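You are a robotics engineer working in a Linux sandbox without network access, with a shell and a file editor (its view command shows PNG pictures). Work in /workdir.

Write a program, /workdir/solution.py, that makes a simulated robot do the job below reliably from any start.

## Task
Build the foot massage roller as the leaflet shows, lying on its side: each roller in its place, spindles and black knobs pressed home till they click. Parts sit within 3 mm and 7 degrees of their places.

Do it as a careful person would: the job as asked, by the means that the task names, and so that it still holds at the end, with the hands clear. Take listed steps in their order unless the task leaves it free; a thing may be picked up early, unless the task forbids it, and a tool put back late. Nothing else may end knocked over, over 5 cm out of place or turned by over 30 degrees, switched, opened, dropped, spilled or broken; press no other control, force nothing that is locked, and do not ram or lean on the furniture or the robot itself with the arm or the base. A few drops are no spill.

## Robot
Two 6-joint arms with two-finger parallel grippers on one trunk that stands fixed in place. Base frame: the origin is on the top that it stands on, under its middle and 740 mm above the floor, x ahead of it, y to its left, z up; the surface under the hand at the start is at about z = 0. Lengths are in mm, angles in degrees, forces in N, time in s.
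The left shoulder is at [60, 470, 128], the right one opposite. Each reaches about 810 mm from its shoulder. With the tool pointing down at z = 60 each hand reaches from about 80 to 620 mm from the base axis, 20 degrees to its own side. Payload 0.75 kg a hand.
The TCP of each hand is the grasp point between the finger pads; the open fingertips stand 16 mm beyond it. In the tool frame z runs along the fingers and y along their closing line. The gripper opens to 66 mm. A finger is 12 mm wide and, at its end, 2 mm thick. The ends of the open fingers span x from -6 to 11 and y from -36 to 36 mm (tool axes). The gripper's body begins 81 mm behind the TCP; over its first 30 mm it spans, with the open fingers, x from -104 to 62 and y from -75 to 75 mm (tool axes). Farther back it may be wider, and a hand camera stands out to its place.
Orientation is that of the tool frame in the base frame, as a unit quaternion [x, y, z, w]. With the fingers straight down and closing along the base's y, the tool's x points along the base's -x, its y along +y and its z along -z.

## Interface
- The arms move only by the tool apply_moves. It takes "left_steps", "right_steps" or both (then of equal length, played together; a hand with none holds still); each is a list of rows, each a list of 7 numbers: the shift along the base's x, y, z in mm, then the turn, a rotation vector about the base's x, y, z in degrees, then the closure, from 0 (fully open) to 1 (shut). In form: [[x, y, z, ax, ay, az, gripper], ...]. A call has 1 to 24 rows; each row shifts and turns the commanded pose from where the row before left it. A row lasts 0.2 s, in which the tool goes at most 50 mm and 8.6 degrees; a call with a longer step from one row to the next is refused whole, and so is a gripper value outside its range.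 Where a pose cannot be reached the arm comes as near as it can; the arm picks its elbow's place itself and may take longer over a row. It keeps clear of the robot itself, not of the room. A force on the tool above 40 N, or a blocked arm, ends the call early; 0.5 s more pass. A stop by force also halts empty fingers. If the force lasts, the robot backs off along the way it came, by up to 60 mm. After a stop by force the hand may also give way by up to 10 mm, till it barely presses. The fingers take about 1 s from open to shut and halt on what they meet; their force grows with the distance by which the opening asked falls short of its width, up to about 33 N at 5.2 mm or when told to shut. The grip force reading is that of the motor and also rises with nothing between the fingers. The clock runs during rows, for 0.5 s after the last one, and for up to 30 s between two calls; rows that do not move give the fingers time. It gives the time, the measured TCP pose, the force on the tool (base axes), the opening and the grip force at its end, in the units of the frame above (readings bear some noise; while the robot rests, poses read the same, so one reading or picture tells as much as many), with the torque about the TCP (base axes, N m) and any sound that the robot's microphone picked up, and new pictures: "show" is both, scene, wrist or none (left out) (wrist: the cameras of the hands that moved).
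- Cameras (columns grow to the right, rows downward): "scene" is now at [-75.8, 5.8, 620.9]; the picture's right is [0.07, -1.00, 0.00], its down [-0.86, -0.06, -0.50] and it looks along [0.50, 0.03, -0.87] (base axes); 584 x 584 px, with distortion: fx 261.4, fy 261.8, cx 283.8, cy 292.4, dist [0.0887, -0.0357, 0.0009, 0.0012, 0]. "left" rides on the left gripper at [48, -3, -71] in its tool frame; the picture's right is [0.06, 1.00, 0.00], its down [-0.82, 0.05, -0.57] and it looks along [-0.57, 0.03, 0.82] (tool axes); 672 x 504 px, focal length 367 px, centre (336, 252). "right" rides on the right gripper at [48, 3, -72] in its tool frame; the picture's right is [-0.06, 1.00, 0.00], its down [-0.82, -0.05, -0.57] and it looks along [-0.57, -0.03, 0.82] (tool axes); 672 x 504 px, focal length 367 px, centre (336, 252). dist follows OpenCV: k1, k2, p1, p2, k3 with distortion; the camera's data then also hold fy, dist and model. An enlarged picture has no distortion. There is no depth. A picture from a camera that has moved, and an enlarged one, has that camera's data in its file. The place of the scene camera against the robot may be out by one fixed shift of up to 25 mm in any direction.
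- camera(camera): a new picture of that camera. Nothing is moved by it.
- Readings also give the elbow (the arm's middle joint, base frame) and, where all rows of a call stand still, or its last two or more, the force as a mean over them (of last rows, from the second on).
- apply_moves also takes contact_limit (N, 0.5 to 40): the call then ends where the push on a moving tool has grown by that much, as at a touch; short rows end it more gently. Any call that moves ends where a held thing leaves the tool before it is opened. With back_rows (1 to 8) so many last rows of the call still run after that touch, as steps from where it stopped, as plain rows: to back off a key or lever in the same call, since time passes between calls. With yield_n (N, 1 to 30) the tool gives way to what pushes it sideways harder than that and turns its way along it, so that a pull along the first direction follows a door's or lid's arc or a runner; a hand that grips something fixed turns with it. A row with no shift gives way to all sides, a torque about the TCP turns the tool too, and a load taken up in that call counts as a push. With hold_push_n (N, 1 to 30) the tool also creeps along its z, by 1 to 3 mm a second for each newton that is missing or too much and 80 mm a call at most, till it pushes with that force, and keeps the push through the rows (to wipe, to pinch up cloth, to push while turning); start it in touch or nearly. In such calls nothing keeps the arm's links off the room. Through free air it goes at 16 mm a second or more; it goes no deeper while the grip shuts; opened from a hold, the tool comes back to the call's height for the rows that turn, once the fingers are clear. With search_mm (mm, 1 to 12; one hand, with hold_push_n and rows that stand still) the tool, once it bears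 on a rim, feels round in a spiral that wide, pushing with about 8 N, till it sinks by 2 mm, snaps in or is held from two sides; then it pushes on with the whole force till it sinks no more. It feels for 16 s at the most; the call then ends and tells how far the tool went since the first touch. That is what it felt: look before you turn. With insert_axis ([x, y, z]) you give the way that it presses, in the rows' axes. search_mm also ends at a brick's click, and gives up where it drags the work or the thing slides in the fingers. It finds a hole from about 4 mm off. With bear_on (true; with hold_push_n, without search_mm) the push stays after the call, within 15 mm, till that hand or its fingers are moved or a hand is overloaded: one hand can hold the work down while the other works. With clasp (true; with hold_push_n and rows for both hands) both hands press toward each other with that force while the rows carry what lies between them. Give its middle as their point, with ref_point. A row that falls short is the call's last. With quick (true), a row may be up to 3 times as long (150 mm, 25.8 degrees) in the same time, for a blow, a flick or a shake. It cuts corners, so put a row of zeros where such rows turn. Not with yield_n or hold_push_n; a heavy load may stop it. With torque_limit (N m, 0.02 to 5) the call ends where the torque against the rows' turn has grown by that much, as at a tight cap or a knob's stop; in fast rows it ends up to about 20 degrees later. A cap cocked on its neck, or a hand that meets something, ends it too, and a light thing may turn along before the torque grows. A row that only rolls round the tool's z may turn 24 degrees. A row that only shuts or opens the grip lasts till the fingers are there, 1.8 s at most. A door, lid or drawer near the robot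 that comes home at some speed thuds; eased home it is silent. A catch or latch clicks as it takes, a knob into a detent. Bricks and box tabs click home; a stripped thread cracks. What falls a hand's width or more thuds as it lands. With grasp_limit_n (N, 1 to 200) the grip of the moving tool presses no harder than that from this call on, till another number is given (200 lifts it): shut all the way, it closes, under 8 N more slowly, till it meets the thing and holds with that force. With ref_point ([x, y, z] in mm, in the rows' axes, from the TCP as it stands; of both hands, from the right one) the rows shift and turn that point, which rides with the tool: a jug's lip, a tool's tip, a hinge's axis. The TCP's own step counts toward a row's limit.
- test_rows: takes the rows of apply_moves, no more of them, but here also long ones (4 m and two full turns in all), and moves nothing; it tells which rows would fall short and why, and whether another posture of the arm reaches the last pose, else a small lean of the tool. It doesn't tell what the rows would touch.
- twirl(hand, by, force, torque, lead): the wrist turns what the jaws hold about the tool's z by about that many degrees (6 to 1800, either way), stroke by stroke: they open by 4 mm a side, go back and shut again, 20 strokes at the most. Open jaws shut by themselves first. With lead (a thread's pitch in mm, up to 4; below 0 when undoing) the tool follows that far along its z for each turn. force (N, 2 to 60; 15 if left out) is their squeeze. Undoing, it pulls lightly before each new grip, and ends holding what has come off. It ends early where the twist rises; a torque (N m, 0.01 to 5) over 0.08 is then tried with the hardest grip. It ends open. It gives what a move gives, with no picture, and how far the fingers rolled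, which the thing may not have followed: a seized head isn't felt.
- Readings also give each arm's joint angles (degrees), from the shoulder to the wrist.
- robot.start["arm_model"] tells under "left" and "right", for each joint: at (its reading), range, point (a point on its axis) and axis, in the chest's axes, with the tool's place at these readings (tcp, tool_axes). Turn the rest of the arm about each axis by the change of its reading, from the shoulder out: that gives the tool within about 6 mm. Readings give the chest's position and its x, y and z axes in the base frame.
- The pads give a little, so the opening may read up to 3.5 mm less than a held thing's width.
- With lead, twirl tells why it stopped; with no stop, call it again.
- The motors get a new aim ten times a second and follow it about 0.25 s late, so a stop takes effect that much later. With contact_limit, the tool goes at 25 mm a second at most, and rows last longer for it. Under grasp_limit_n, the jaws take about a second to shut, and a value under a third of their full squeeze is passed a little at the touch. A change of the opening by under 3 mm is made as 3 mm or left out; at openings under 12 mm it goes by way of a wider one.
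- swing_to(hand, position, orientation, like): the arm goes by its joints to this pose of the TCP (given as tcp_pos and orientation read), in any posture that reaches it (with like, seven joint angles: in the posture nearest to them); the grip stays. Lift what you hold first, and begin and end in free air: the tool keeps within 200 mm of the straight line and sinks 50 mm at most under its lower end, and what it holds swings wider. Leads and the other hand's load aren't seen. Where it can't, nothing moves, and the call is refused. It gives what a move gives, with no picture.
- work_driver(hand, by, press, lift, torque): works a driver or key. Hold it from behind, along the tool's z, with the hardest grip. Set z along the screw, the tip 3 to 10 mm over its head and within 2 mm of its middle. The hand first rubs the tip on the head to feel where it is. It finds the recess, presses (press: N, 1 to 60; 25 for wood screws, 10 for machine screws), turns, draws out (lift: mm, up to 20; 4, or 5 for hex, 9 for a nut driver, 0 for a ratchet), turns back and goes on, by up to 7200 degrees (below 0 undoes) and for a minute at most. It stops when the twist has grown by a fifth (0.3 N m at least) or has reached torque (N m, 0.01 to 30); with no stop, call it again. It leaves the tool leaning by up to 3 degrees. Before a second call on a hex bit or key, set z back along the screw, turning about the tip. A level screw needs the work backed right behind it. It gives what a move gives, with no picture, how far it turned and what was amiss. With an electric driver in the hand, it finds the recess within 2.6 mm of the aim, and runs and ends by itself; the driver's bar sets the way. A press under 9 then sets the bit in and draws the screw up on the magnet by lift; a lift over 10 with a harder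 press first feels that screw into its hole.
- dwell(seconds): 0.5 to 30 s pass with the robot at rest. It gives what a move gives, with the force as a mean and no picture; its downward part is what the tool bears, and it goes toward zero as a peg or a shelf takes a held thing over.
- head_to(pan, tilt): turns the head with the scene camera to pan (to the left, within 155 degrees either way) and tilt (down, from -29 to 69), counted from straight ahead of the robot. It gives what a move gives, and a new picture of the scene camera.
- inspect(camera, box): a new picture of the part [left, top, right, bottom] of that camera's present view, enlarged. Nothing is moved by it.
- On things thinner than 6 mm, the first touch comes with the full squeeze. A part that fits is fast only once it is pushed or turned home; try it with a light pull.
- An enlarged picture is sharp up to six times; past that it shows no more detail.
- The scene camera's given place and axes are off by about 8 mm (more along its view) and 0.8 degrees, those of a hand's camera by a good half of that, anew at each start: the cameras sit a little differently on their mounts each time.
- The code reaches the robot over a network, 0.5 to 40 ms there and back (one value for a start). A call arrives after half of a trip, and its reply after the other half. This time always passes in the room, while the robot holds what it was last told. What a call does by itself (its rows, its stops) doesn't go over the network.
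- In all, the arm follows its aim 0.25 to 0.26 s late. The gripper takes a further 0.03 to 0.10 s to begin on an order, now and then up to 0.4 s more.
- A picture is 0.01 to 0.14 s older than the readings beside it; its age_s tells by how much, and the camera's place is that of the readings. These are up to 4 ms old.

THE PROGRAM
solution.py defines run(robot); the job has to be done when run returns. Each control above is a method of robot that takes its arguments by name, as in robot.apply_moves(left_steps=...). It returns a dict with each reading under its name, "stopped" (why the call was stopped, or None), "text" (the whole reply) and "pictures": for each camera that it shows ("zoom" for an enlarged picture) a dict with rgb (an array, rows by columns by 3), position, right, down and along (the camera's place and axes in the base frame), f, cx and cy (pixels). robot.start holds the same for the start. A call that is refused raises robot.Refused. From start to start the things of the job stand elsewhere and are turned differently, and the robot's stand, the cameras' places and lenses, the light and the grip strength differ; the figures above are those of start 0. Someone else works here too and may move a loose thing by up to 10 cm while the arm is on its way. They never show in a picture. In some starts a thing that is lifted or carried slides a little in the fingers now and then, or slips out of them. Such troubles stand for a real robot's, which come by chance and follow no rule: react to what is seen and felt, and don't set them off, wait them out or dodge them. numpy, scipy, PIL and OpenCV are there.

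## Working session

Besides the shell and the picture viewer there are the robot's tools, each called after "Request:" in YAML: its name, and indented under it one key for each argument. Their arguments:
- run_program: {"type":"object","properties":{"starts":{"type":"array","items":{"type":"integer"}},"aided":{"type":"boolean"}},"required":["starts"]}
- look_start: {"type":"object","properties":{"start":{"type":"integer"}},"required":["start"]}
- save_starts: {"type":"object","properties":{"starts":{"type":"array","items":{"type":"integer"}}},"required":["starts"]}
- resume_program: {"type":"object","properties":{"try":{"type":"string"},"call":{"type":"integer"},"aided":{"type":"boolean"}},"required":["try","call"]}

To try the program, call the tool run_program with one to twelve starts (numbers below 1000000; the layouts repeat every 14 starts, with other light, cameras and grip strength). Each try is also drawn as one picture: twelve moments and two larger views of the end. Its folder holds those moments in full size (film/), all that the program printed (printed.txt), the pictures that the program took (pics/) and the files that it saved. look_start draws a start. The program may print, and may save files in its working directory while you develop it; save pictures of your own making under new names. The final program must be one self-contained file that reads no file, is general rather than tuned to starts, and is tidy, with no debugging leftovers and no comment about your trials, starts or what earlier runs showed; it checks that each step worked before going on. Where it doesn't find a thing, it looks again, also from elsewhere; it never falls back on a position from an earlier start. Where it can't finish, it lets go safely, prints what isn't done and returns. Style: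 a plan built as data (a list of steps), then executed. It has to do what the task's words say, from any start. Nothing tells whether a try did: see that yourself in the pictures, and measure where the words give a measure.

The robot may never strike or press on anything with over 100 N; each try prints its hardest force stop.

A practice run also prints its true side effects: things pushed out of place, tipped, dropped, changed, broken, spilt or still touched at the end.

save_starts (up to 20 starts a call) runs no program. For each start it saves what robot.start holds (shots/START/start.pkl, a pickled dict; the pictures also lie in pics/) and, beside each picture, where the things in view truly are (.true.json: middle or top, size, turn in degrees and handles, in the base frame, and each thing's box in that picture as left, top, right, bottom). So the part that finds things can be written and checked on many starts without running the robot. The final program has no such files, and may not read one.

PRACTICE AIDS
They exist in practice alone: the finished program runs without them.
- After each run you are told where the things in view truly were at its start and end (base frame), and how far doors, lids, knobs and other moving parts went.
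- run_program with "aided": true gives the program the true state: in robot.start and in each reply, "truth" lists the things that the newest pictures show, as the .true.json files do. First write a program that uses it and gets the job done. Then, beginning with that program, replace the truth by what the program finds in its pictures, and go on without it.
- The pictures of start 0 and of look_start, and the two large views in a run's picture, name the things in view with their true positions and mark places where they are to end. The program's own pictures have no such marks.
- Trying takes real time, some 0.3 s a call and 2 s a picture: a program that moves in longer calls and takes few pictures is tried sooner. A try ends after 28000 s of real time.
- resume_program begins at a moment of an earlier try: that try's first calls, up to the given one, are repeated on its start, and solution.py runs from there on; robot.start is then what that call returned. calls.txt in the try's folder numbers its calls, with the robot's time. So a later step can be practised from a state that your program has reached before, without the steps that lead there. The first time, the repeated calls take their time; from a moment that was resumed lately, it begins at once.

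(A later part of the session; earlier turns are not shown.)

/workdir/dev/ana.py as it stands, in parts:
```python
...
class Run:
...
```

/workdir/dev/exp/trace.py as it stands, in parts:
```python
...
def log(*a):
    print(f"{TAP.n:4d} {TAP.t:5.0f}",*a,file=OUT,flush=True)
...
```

```bash
cd /workdir/dev; cat > t24.py <<'EOF'
from ana import *
for d in sorted(glob.glob(f'/workdir/runs/{sys.argv[1]}*/log.pkl')):
    R=Run(d[:-8]);L=[]
    for n,c in R.calls.items():
        for l in c[3]['text'].split('\n'):
            if 'reach' in l or 'longer' in l: L.append((n,re.sub(r'.*can: ','',l)[:110]))
    print(d.split('/')[-2],len(L),[x for x in L if not(860<x[0]<992)][:6])
EOF
python3 t24.py 03; grep -A12 "^ 491\|^ 468 .*measure_host" ../runs/036_start37/trace.txt | head -3;  grep "STEP spindle 4" -A3 ../runs/036_start37/trace.txt | cut -c1-150
```

```text
033_start5 0 []
034_start5 0 []
035_start5 0 []
036_start28 0 []
036_start29 0 []
036_start30 0 []
036_start34 0 []
036_start37 104 []
 468   766     measure_host dark cheek e0.89 c0.95 s0.57 d[ 0.3 -0.4 -0.1][0.2 0.  0.3]
 474   774      settled[ 0.4 -0.1 -0.8 -0.3  0.1 -0.4] F0.6
 475   775      dip 8.3 [235.7 -57.4  15.7] F3.4
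 262   518 STEP spindle 4 (cpu 88)
 262   518   move spindle [323.  210.6  78.1] left tilt20 J[-37.6  -2.2 116.2 -15.   53.9  56.1] -> dark cheek [237.2 -61.9   5.3]
 266   525     spot spindle e0.75 c0.69 s1.00 d[ 0.3 -0.1 -0.2][-0.   0.3 -0. ]
 267   528      settled[ 0.7  0.2 -1.1  0.1 -0.1 -0.1] F3.5
--
 528   845 STEP spindle 4 (cpu 95)
 528   845   move spindle [318.6 167.4  78. ] left tilt10 J[-46.7   7.  102.8  -5.2  64.3  51.4] -> dark cheek [235.7 -56.    5.3]
 532   853     spot spindle e0.84 c0.77 s1.00 d[ 0.8 -1.9 -0.5][-0.9  0.3 -0. ]
 533   856      settled[ 0.5 -0.7  0.4 -0.  -0.3  0.1] F3.1
```

```bash
cd /workdir/dev; ls; wc -l src/*.py; free -m; nproc
```

```text
ana.py
ba0.py
ba1.py
ba2.py
build.py
col.pkl
dbg.py
e1.py
e2.py
e3.py
e4.py
e5.py
e6.py
e7.py
exp
fr1.py
fr2.py
geo0.py
kin0.py
kin1.py
layouts.pkl
m1.png
m2.png
m3.png
meas1.py
mk.py
mont.py
o1.txt
o2.txt
obs.pkl
plot.py
sol.py
src
src_bak1
sub.py
t1.py
t10.py
t11.py
t12.py
t13.py
t14.py
t15.py
t2.py
t20.py
t21.py
t22.py
t23.py
t24.py
t3.py
t4.py
t5.py
t6.py
t7.py
t8.py
t9.py
x.pkl
x0.py
  102 src/00_head.py
  202 src/10_shapes.py
  256 src/20_views.py
  262 src/30_arm.py
  199 src/40_survey.py
  125 src/50_routes.py
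  112 src/60_calibration.py
  201 src/70_planning.py
  236 src/80_handling.py
  311 src/90_job.py
 2006 total
               total        used        free      shared  buff/cache   available
Mem:            3984         348        3497          13         361        3635
Swap:              0           0           0
2
```

```bash
cd /workdir/dev; cat src/0*.py src/1*.py
```

```text
"""Builds the foot massage roller on its dark cheek, in the order of the leaflet.

Lengths are in mm. Poses are 4 x 4 matrices in the base frame. A twist is a shift
(mm) followed by a rotation vector (rad).
"""
import contextlib
import functools
import itertools
from collections import Counter, namedtuple

import cv2
import numpy as np
from scipy.spatial.transform import Rotation

DEG = np.pi / 180


class Setback(Exception):
    """An attempt at a step went wrong; the step may be tried again."""


class Gone(Setback):
    """A part is not where it was seen."""

    def __init__(self, thing):
        super().__init__(f"the {thing.kind} is no longer where it was")


# ---------------------------------------------------------------- geometry

def shift(x=0.0, y=0.0, z=0.0):
    pose = np.eye(4)
    pose[:3, 3] = x, y, z
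    return pose


def turn(axis, degrees):
    i, j = {"x": (1, 2), "y": (2, 0), "z": (0, 1)}[axis]
    pose = np.eye(4)
    pose[i, i] = pose[j, j] = np.cos(degrees * DEG)
    pose[j, i] = np.sin(degrees * DEG)
    pose[i, j] = -pose[j, i]
    return pose


def frame(rotation, position):
    pose = shift(*position)
    pose[:3, :3] = rotation
    return pose


def inverse(pose):
    return frame(pose[:3, :3].T, -pose[:3, 3] @ pose[:3, :3])


def carry(pose, points):
    return np.asarray(points, float) @ pose[:3, :3].T + pose[:3, 3]


def screw(twist, pivot=np.zeros(3)):
    """The motion that turns about the pivot and shifts it."""
    rotation = Rotation.from_rotvec(twist[3:]).as_matrix()
    return frame(rotation, pivot + twist[:3] - rotation @ pivot)


def twist_between(start, goal):
    rotation = Rotation.from_matrix(goal[:3, :3] @ start[:3, :3].T)
    return np.r_[goal[:3, 3] - start[:3, 3], rotation.as_rotvec()]


def about(twists, old, new):
    """Twists (columns) about one pivot, told about another."""
    return np.vstack([twists[:3] + np.cross(twists[3:].T, new - old).T, twists[3:]])


def sigmas(shifts, degrees):
    """A twist's worth of tolerances or uncertainties."""
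    return np.r_[np.ones(3) * shifts, np.ones(3) * degrees * DEG]


def unit(vectors):
    return vectors / np.maximum(np.linalg.norm(vectors, axis=-1, keepdims=True), 1e-9)


def span(low, high, step):
    return np.linspace(low, high, max(2, int(np.ceil(abs(high - low) / step)) + 1))


def grid(*axes):
    return np.stack(np.meshgrid(*axes, indexing="ij"), -1).reshape(-1, len(axes))


def ring(radius, z, step):
    """Points round a level circle, and their outward directions; a bore has a radius below zero."""
    angles = span(0, 2 * np.pi, step / max(abs(radius), step))[:-1]
    outward = np.c_[np.cos(angles), np.sin(angles), 0 * angles]
    return outward * radius + [0, 0, z], outward


def ramp(value, low, high):
    return np.clip((value - low) / (high - low), 0, 1)


# ---------------------------------------------------------------- shapes of the parts

class Shape:
    """A solid of one colour, standing on z = 0.

    skin holds points all over it, marks the middles of its bores, and creases the
    points, outward directions and upward senses of its sharp level edges.
    """

    def __init__(self, colour, skin, creases, marks):
        self.colour, self.skin, self.marks = colour, skin, np.array(marks, float).reshape(-1, 3)
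        self.low, self.high = skin.min(0), skin.max(0)
        self.height = self.high[2]
        self.middle = np.array([0, 0, self.height / 2])
        self.crease_points, self.crease_outward = map(np.vstack, zip(*creases))

    def edges(self, eye):
        """Points on the edges that an eye may see, with their normals across the view."""
        along = np.cross([0, 0, 1], self.crease_outward)
        normals = unit(np.cross(along, self.crease_points - eye))
        upper = np.where(self.crease_points[:, 2:] > self.height / 2, 1, -1)
        away = self.crease_outward + upper * [0, 0, 1]
        return self.crease_points, normals * np.sign((normals * away).sum(1, keepdims=True))


class Turned(Shape):
    """A solid of revolution: profile lists (z, radius), rims its sharp edges; bumps may stand out from it."""

    def __init__(self, colour, profile, rims, bore=0.0, bumps=0.0):
        profile = np.array(profile, float)
        self.z, self.radius = profile.T
        self.bore, self.bumps, height = bore, bumps, self.z[-1]
        creases = [ring(radius, z, 0.7) for z, radius in rims]
        circles = [(self.radius_at(z) + bumps, z) for z in span(0, height, 1.5)]
        circles += [(r, height) for r in span(0, self.radius[-1], 1.5)]
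        circles += [(r, 0) for r in span(0, self.radius[0], 1.5)]
        skin = np.vstack([ring(r, z, 1.5)[0] for r, z in circles])
        super().__init__(colour, skin, creases, [0, 0, height])
        lengths = np.r_[0, np.cumsum(np.linalg.norm(np.diff(profile, axis=0), axis=1))]
        steps = span(0, lengths[-1], lengths[-1] / 500)
        wall = np.c_[np.interp(steps, lengths, self.z), np.interp(steps, lengths, self.radius)]
        slopes = cv2.GaussianBlur(np.gradient(wall, axis=0), (1, 0), 0, sigmaY=7, borderType=cv2.BORDER_REPLICATE)
        normals = unit(slopes[:, ::-1] * [-1, 1])
        telling = (abs(np.gradient(normals[:, 0])) > 1e-4) | (np.arange(len(wall)) % 14 == 0)  # few where it is straight
        self.wall, self.wall_normals = wall[telling], normals[telling]

    def radius_at(self, z):
        return np.interp(z, self.z, self.radius, left=-1, right=-1)

    def contains(self, points):
        radius = np.hypot(points[..., 0], points[..., 1])
        return (radius >= self.bore) & (radius < self.radius_at(points[..., 2]))

    def edges(self, eye):
        """The sharp edges, and the lines along which the view grazes the wall."""
        (z, radius), (up, out) = self.wall.T, self.wall_normals.T
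        cosine = (radius * out + (z - eye[2]) * up) / (np.hypot(*eye[:2]) * out + 1e-9)
        grazed = np.flatnonzero((abs(cosine) < 1) & (self.bumps == 0))
        angles = np.arctan2(eye[1], eye[0]) + np.outer([1, -1], np.arccos(cosine[grazed])).ravel()
        outward, both = np.c_[np.cos(angles), np.sin(angles)], np.tile(grazed, 2)
        points, normals = super().edges(eye)
        return (np.vstack([points, np.c_[outward * radius[both, None], z[both]]]),
                np.vstack([normals, np.c_[outward * out[both, None], up[both]]]))


class Roller(Turned):
    def __init__(self, colour, height, radius, bumps=0.0):
        rims = [(0, radius(0)), (height, radius(height)), (1, -5.6), (height - 1, -5.6)]
        super().__init__(colour, [(z, radius(z)) for z in span(0, height, 0.5)], rims, 5.6, bumps)


class Board(Shape):
    """A flat board with an anticlockwise outline and round holes."""

    def __init__(self, colour, outline, height, holes=(), mouth=0.0):
        outline = np.array(outline, float)
        self.corner = outline.min(0) - 1
        self.plan = np.zeros(((outline.max(0) - self.corner) * 4 + 5).astype(int)[::-1], np.uint8)
        cv2.fillPoly(self.plan, [np.round((outline - self.corner) * 4).astype(np.int32)], 1)
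        creases, sides = [], []
        for a, b in zip(outline, np.roll(outline, -1, 0)):
            line = a + (b - a) * span(0, 1, 1.5 / np.linalg.norm(b - a))[:-1, None]
            outward = np.tile(unit(np.array([b[1] - a[1], a[0] - b[0], 0])), (len(line), 1))
            sides += [np.c_[line, np.full(len(line), z)] for z in span(0, height, 3)]
            creases += [(np.c_[line, np.full(len(line), z)][1::3], outward[1::3]) for z in (0, height)]
        for x, y in holes:
            points, outward = ring(-mouth, height, 0.7)
            creases.append((points + [x, y, 0], outward))
        self.height = height
        faces = grid(*(span(low, high, 1.5) for low, high in zip(outline.min(0), outline.max(0))), [0, height])
        skin = np.vstack(sides + [faces[self.contains(faces)]])
        super().__init__(colour, skin, creases, [(x, y, height) for x, y in holes])

    def contains(self, points):
        cells = np.round((points[..., :2] - self.corner) * 4).astype(int)
        cells = np.clip(cells, 0, np.array(self.plan.shape[::-1]) - 1)
        return (self.plan[cells[..., 1], cells[..., 0]] > 0) & (points[..., 2] >= 0) & (points[..., 2] <= self.height)


HOLES = [(-75, 0), (-25, 5), (25, 5), (75, 0)]
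CHEEK = [(-100, -19), (-98, -31), (-72, -31), (-60, -19), (60, -19), (72, -31), (98, -31), (100, -19)]
CHEEK += [(100 * np.cos(a), 14 + 10 * np.sin(a)) for a in span(0, np.pi, 0.2)]
RACK_HOLES = [(-66, 0), (-22, 0), (22, 0), (66, 0)]
RACK_SLOTS = [shift(x, y, 6) for x, y in RACK_HOLES]
SHAPES = {
    "dark cheek": Board("dark", CHEEK, 16, HOLES, 5.4),
    "pale cheek": Board("pale", CHEEK, 14, HOLES, 5.7),
    "rack": Board("brown", [(-90, -30), (90, -30), (90, 30), (-90, 30)], 40, RACK_HOLES, 5.5),
    "spindle": Turned("pale", [(0, 3.5), (1.5, 5), (142.5, 5), (144, 3.5)], [(0, 3.5), (1.5, 5), (144, 3.5)]),
    "ball roller": Roller("dark", 36, lambda z: np.sqrt(18.4 ** 2 - 0.672 * (z - 18) ** 2)),
    "ribbed roller": Roller("pale", 36, lambda z: 14.3 + 2.7 * abs(np.sin(np.pi * z / 18))),
    "studded roller": Roller("red", 36, lambda z: 14.2, bumps=2.8),
    "spool roller": Roller("green", 54, lambda z: 13 + 4 * (z / 27 - 1) ** 2),
    "knob": Turned("black", [(0, 12)] + [(10 + 9 * np.sin(a) ** 0.9, 12 * np.cos(a) ** 0.9) for a in span(0, 1.5, 0.1)],
                   [(0, 12), (0, -5.5), (10, 12)]),
}


class Thing:
    """A part somewhere in the room; pieces lists the kinds and places of all that is joined in it."""

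    def __init__(self, kind, pose, pieces=None):
        self.kind, self.pose, self.shape = kind, pose, SHAPES[kind]
        self.pieces = pieces or [(kind, np.eye(4))]

    def at(self, pose):
        return Thing(self.kind, pose, self.pieces)

    def with_pieces(self, pieces):
        return Thing(self.kind, self.pose, self.pieces[:1] + pieces)

    @property
    def middle(self):
        return carry(self.pose, self.shape.middle)

    @property
    def upright(self):
        return self.pose[2, 2] > 0.9

    @property
    def solids(self):
        return [(SHAPES[kind], self.pose @ place) for kind, place in self.pieces]

    @property
    def skin(self):
        return np.vstack([carry(pose, shape.skin) for shape, pose in self.solids])

    def clashes_with(self, other):
        core = carry(self.pose, self.shape.skin[::9] * 0.8 + self.shape.middle * 0.2)
        return any(shape.contains(carry(inverse(pose), core)).mean() > 0.3 for shape, pose in other.solids)


def one_of(things, kind):
    return next((thing for thing in things if thing.kind == kind), None)


def rays_blocked(eye, points, solids, beyond=-1.0):
    """Which rays from the eye meet one of the solids before they are that far past their point."""
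    blocked = np.zeros(len(points), bool)
    for shape, pose in solids:
        origin = carry(inverse(pose), eye)
        rays = carry(inverse(pose), points) - origin
        length = np.linalg.norm(rays, axis=1)
        rays = rays / length[:, None] + 1e-9
        a, b = (shape.low - origin) / rays, (shape.high - origin) / rays
        enter = np.maximum(np.minimum(a, b).max(1), 0)
        leave = np.minimum(np.maximum(a, b).min(1), length + beyond)
        near = np.flatnonzero((enter < leave) & ~blocked)
        steps = np.linspace(enter[near], leave[near], 26)[1:-1]
        blocked[near] = shape.contains(origin + rays[near] * steps[..., None]).any(0)
    return blocked


# ---------------------------------------------------------------- shape of the hand
# The hand's frame has the tool's axes and lies between the very ends of the fingers.

FINGERTIP = shift(3.2, 0, 16)
FINGER_SECTIONS = np.array([  # z, x from, x to, y from, y to (y counted from the pad)
    [-88, -24, 17, 6.5, 27], [-66, -32, 25, 6, 27], [-46, -24, 15, 4, 24],
    [-16, -11.7, 8.3, 1.4, 9], [0, -5.3, 5.3, 0, 2]])
HAND_BLOCKS = [  # rail, its top plate, camera, second camera mount, motor, wrist
    ((-25, 18), (-77, 77), (-117, -89)), ((-41, 28), (-52, 52), (-125, -114)),
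    ((18, 58), (-13, 13), (-118, -89)), ((-122, -40), (-25, 25), (-154, -110)),
    ((-45, 25), (-25, 25), (-160, -116)), ((-38, 32), (-35, 35), (-245, -160))]


def finger_section(z, gap):
    x0, x1, y0, y1 = (np.interp(z, FINGER_SECTIONS[:, 0], FINGER_SECTIONS[:, i]) for i in range(1, 5))
    return (x0, x1), (y0 + gap / 2, y1 + gap / 2), (z, z)


def block_skin(block, step):
    points = grid(*(span(low, high, step) for low, high in block))
    return np.unique(points[np.isclose(points[:, :, None], np.array(block)).any((1, 2))], axis=0)


@functools.lru_cache(64)
def hand_skin(gap):
    finger = np.vstack([block_skin(finger_section(z, gap), 7) for z in span(-88, 0, 6)])
    return np.vstack([finger, finger * [1, -1, 1]] + [block_skin(block, 9) for block in HAND_BLOCKS])
```

```bash
cd /workdir/dev; cat src/2*.py
```

```text
# ---------------------------------------------------------------- pictures

MAT_COLOUR = np.array([95, 125, 155], np.float32)


def given_pose(picture):
    axes = np.c_[picture["right"], picture["down"], picture["along"]]
    return frame(Rotation.from_matrix(axes).as_matrix(), picture["position"])


def colour_masks(image):
    """How well each pixel fits each of the colours on the table, from 0 to 1."""
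    red, green, blue = cv2.split(np.log((image + 6) / (MAT_COLOUR + 6)))
    unlike_mat = np.hypot(red - green, green - blue)
    hue = np.arctan2(green - blue, red - green) / DEG
    light = image.mean(2) / MAT_COLOUR.mean()

    def hues(low, high):
        return ramp(hue, low - 2, low + 2) * (1 - ramp(hue, high - 2, high + 2))

    greyish = hues(5, 80) * (1 - ramp(unlike_mat, 0.42, 0.5))
    masks = {
        "mat": (1 - ramp(unlike_mat, 0.1, 0.18)) * ramp(light, 0.15, 0.25),
        "red": hues(-5, 28) * ramp(unlike_mat, 0.15, 0.35),
        "dark": hues(27, 48) * ramp(unlike_mat, 0.22, 0.4) * (1 - ramp(light, 1.0, 1.3)),
        "pale": hues(48, 80) * ramp(unlike_mat, 0.25, 0.42) * ramp(light, 0.12, 0.25),
        "brown": hues(38, 65) * ramp(unlike_mat, 0.22, 0.4),
        "green": hues(80, 170) * ramp(unlike_mat, 0.1, 0.2),
        "black": greyish * ramp(unlike_mat, 0.08, 0.18) * (1 - ramp(light, 0.65, 0.9)),
        "white": greyish * ramp(unlike_mat, 0.2, 0.28) * ramp(light, 0.95, 1.15)}
    return {name: mask.astype(np.float32) for name, mask in masks.items()}


def sample(image, pixels, outside=0, method=cv2.INTER_LINEAR):
    if not pixels.size:
        return np.zeros(pixels.shape[:-1] + image.shape[2:])
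    table = np.clip(pixels, -9, 9999).astype(np.float32).reshape(len(pixels), -1, 2)
    return cv2.remap(image, table, None, method, borderValue=outside).reshape(pixels.shape[:-1] + image.shape[2:])


def paint_hull(mask, pixels, value, margin=0):
    hull = cv2.convexHull(np.round(np.clip(pixels, -9999, 9999)).astype(np.int32))
    cv2.fillConvexPoly(mask, hull, value)
    cv2.polylines(mask, [hull], True, value, 2 * margin + 1)


def balanced(rgb):
    """The picture with its exposure and colour cast set right by the table's mat."""
    image = rgb.astype(np.float32)
    pixels = cv2.blur(image, (4, 4))[::4, ::4].reshape(-1, 3)
    bluish = pixels[(pixels[:, 2] > 1.1 * pixels[:, 0] + 3) & (pixels[:, 2] > pixels[:, 1]) & (pixels[:, 1] > 45)]
    return image * (MAT_COLOUR / np.median(bluish, 0) if len(bluish) > 100 else 1)


class Lens:
    """A camera without distortion at some pose; hidden marks the pixels that tell nothing."""

    def __init__(self, picture, pose):
        self.pose, self.focal = pose, picture["f"]
        self.centre = np.array([picture["cx"], picture["cy"]]) - 0.5
        self.hidden = np.zeros(picture["rgb"].shape[:2], np.uint8)

    @property
    def eye(self):
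        return self.pose[:3, 3]

    def project(self, points):
        local = (points - self.eye) @ self.pose[:3, :3]
        return local[..., :2] / np.maximum(local[..., 2:], 1e-3) * self.focal + self.centre

    def pixel_rates(self, points, pivot=np.zeros(3)):
        """How the pixels of the points answer a twist about the pivot."""
        local = (points - self.eye) @ self.pose[:3, :3]
        across = self.pose[:3, :2].T - (local[:, :2] / local[:, 2:])[..., None] * self.pose[:3, 2]
        rates = across * (self.focal / local[:, 2])[:, None, None]
        return np.concatenate([rates, np.cross((points - pivot)[:, None], rates)], 2)

    def at_height(self, pixels, z):
        rays = np.c_[(pixels - self.centre) / self.focal, np.ones(len(pixels))] @ self.pose[:3, :3].T
        return self.eye + rays * (self.eye[2] - z) / np.maximum(-rays[:, 2:], 0.05)

    def pixels_per_mm(self, point):
        return self.focal / max((point - self.eye) @ self.pose[:3, 2], 20)

    def shows(self, points):
        return sample(self.hidden, self.project(points), 1, cv2.INTER_NEAREST) == 0

    def hide_fingers(self, hand, gap):
        levels = [-66, -46, -16, 0]
        for side, pair in itertools.product((1, -1), zip(levels, levels[1:])):
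            corners = np.vstack([grid(*finger_section(z, gap)) for z in pair]) * [1, side, 1]
            paint_hull(self.hidden, self.project(carry(hand, corners)), 1, 4)


class View(Lens):
    """A picture, sorted into colours."""

    def __init__(self, picture, pose):
        super().__init__(picture, pose)
        self.image = cv2.GaussianBlur(balanced(picture["rgb"]), (0, 0), 0.7)
        self.masks = colour_masks(cv2.GaussianBlur(self.image, (0, 0), 0.8))
        self.lens, self.blurred = Lens(picture, pose), {}

    def mask(self, colour, blur):
        """The colour's mask, blurred, and undecided where the picture tells nothing."""
        if (colour, blur) not in self.blurred:
            mask = np.where(self.hidden, np.float32(0.3), self.masks[colour])
            self.blurred[colour, blur] = cv2.GaussianBlur(mask, (0, 0), blur)
        return self.blurred[colour, blur]

    def near_edges(self, blur):
        """One on the picture's edges, fading to zero beside them."""
        if blur not in self.blurred:
            edges = cv2.Canny(np.uint8(np.log(self.image / 40 + 1).clip(0, 2.1) * 120), 10, 24, L2gradient=True)
            distance = cv2.distanceTransform(np.uint8(edges == 0), cv2.DIST_L2, 3)
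            self.blurred[blur] = np.where(self.hidden, np.float32(0.4), np.exp(-0.5 * (distance / (1.5 * blur)) ** 2))
        return self.blurred[blur]


# ---------------------------------------------------------------- fitting a thing to a picture

Outline = namedtuple("Outline", "points normals colours rim")


class Fit(namedtuple("Fit", "thing edges colour share")):
    """A thing as a picture shows it: how well its edges and colours fit, and what share of it is in sight."""

    @property
    def merit(self):
        return (self.edges + self.colour) / 2 * ramp(self.share, 0.08, 0.2)


def outline_of(thing, view, others, most=450):
    """The thing's edges that nothing stands in front of; rim marks those where its colour ends."""
    solids, parts = thing.solids, []
    for shape, pose in solids:
        points, normals = shape.edges(carry(inverse(pose), view.eye))
        parts.append((carry(pose, points), normals @ pose[:3, :3].T, np.full(len(points), shape.colour)))
    points, normals, colours = map(np.concatenate, zip(*parts))
    cells = np.c_[view.project(points) / max(1.2 * view.pixels_per_mm(thing.middle), 2), points @ view.pose[:3, 2] / 12]
    some = np.unique(np.floor(cells) @ [1e8, 1e4, 1], return_index=True)[1]
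    some = np.random.default_rng(0).permutation(some)
    if len(some) > 2 * most:
        some = some[np.argsort(~view.shows(points[some]), kind="stable")[:2 * most]]
    points, normals, colours = points[some], normals[some], colours[some]
    solids = solids + [solid for other in others for solid in other.solids]
    some = ~rays_blocked(view.eye, points + 0.3 * normals, solids, -1.5)
    points, normals, colours = points[some], normals[some], colours[some]
    rim = np.ones(len(points), bool)
    for colour in set(colours):
        own = colours == colour
        alike = [solid for solid in solids if solid[0].colour == colour]
        rim[own] = ~rays_blocked(view.eye, points[own] + 2 * normals[own], alike, 300)
    return Outline(points, normals, colours, rim)


def swept(view, points, twists, pivot):
    """The pixels of the points after each of the twists."""
    rotations = Rotation.from_rotvec(twists[:, 3:]).as_matrix().transpose(0, 2, 1)
    return view.project((points - pivot) @ rotations + pivot + twists[:, None, :3])


def colour_scores(view, outline, twists, pivot, blur):
    """For each twist of an outline: is there its colour inside it, and none outside?"""
    reach = max(2 * blur / view.pixels_per_mm(pivot), 1.2)
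    chosen = np.flatnonzero(outline.rim)[:120]
    scores = np.zeros(len(twists))
    for colour in set(outline.colours[chosen]):
        own = chosen[outline.colours[chosen] == colour]
        for offset, weight in ((-min(reach, 4), 1), (reach, -0.6)):
            pixels = swept(view, outline.points[own] + offset * outline.normals[own], twists, pivot)
            scores += weight * sample(view.mask(colour, blur), pixels, 0.3).sum(1)
    return scores / max(len(chosen), 1)


def search(view, thing, spread, others, tries=300, seed=0):
    """Finds the thing roughly, by colours and edges. The columns of spread are twists of one standard deviation."""
    random = np.random.default_rng(seed)
    outline, pivot = outline_of(thing, view, others, 200), thing.middle
    if not outline.rim.any():
        return thing
    rates = view.pixel_rates(outline.points[:40], pivot) @ spread
    best, scatter = np.zeros(spread.shape[1]), np.eye(spread.shape[1])
    for _ in range(12):
        width = np.sqrt(np.median(((rates @ scatter) ** 2).sum((1, 2))))
        if width < 1.5:
            break
        samples = np.vstack([best, best + random.standard_normal((tries, len(best))) @ scatter.T])
        twists, blur = samples @ spread.T, 2 ** int(np.clip(np.log2(width / 3), 0, 3))
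        scores = colour_scores(view, outline, twists, pivot, blur) - 0.004 * (samples ** 2).sum(1)
        scores += 0.7 * sample(view.near_edges(blur), swept(view, outline.points[:120], twists, pivot), 0.4).mean(1)
        leaders = samples[np.argsort(-scores)[:20]]
        best = leaders[0]
        scatter = np.linalg.cholesky(0.6 * np.cov(leaders.T) + 0.1 * scatter @ scatter.T)
    return thing.at(screw(spread @ best, pivot) @ thing.pose)


def nearest_edges(view, outline, reach):
    """Looks across the outline for edges: their distance in pixels, their strength, and the normals."""
    pixels = view.project(outline.points)
    normals = unit(view.project(outline.points + 0.1 * outline.normals) - pixels)
    steps = np.arange(-2 * reach - 3, 2 * reach + 4) / 2
    lines = pixels[:, None] + steps[:, None] * normals[:, None]
    along = normals[:, None, ::-1] * [1, -1]
    profile = sum(sample(view.image, lines + k * along) for k in (-1.5, 0, 1.5)) / 3
    slope = np.linalg.norm(profile[:, 2:] - profile[:, :-2], axis=2)
    level = np.linalg.norm(profile[:, 1:-1], axis=2) + 40
    peak = (slope[:, 1:-1] >= slope[:, :-2]) & (slope[:, 1:-1] > slope[:, 2:])
    contrast = slope[:, 1:-1] / level[:, 1:-1] * peak
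    index = np.argmax(np.sqrt(contrast) * np.exp(-0.5 * (steps[2:-2] / reach) ** 2), 1)
    rows = np.arange(len(pixels))
    before, top, after = (slope[rows, index + k] for k in range(3))
    distance = steps[index + 2] + np.clip(0.25 * (after - before) / (2 * top - before - after + 1e-6), -0.5, 0.5)
    return distance, ramp(contrast[rows, index], 0.008, 0.035), normals


def fit_edges(view, thing, expected, spread, others):
    """Draws the thing's outline onto the picture's edges, held loosely to the expected pose."""
    pivot = expected.middle
    state = np.linalg.lstsq(spread, twist_between(expected.pose @ shift(*thing.shape.middle),
                                                  thing.pose @ shift(*thing.shape.middle)), rcond=None)[0]
    fine = max(0.7, 0.25 * view.pixels_per_mm(pivot))
    for reach, renew in ((5, True), (4, False), (3, True), (3, False), (2, False), (2, False)):
        moved = expected.at(screw(spread @ state, pivot) @ expected.pose)
        if renew:
            whole, start = outline_of(moved, view, others), moved.pose
        motion = moved.pose @ inverse(start)
        outline = whole._replace(points=carry(motion, whole.points))
        shown = view.shows(outline.points)
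        outline = Outline(*(field[shown] for field in outline))
        if shown.sum() < 15:
            return Fit(expected, 0.0, 0.0, 0.0)
        distance, strength, normals = nearest_edges(view, outline, int(round(reach * max(fine, 1))))
        rates = np.einsum("ni,nij->nj", normals, view.pixel_rates(outline.points, moved.middle)) @ spread
        step = np.zeros(len(state))
        for scale in np.array([2, 1, 0.5, 0.5]) * reach * fine / 2:
            weights = strength / (1 + ((distance - rates @ step) / scale) ** 2) ** 2 / (2 * fine) ** 2
            information = rates.T @ (rates * weights[:, None]) + np.eye(len(state))
            step = np.linalg.solve(information, rates.T @ (weights * distance) - state)
        state = state + step
    edges = np.mean(strength * np.exp(-0.5 * ((distance - rates @ step) / (1.3 * fine)) ** 2))
    colour = colour_scores(view, outline, np.zeros((1, 6)), moved.middle, 1)[0]
    return Fit(expected.at(screw(spread @ state, pivot) @ expected.pose), edges, colour, shown.sum() / min(len(shown), 300))


def track(view, thing, spread, others=(), searches=1):
    """The best fit of a thing that is about where it is expected."""
    guesses = [search(view, thing, spread, others, 300 * searches, seed) for seed in range(searches)]
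    guesses += [thing] * (searches > 1)
    return max((fit_edges(view, guess, thing, spread, others) for guess in guesses), key=lambda fit: fit.merit)


def on_table(mm, degrees):
    return np.diag(sigmas([mm, mm, 0.3], [0.15, 0.15, degrees]))
```

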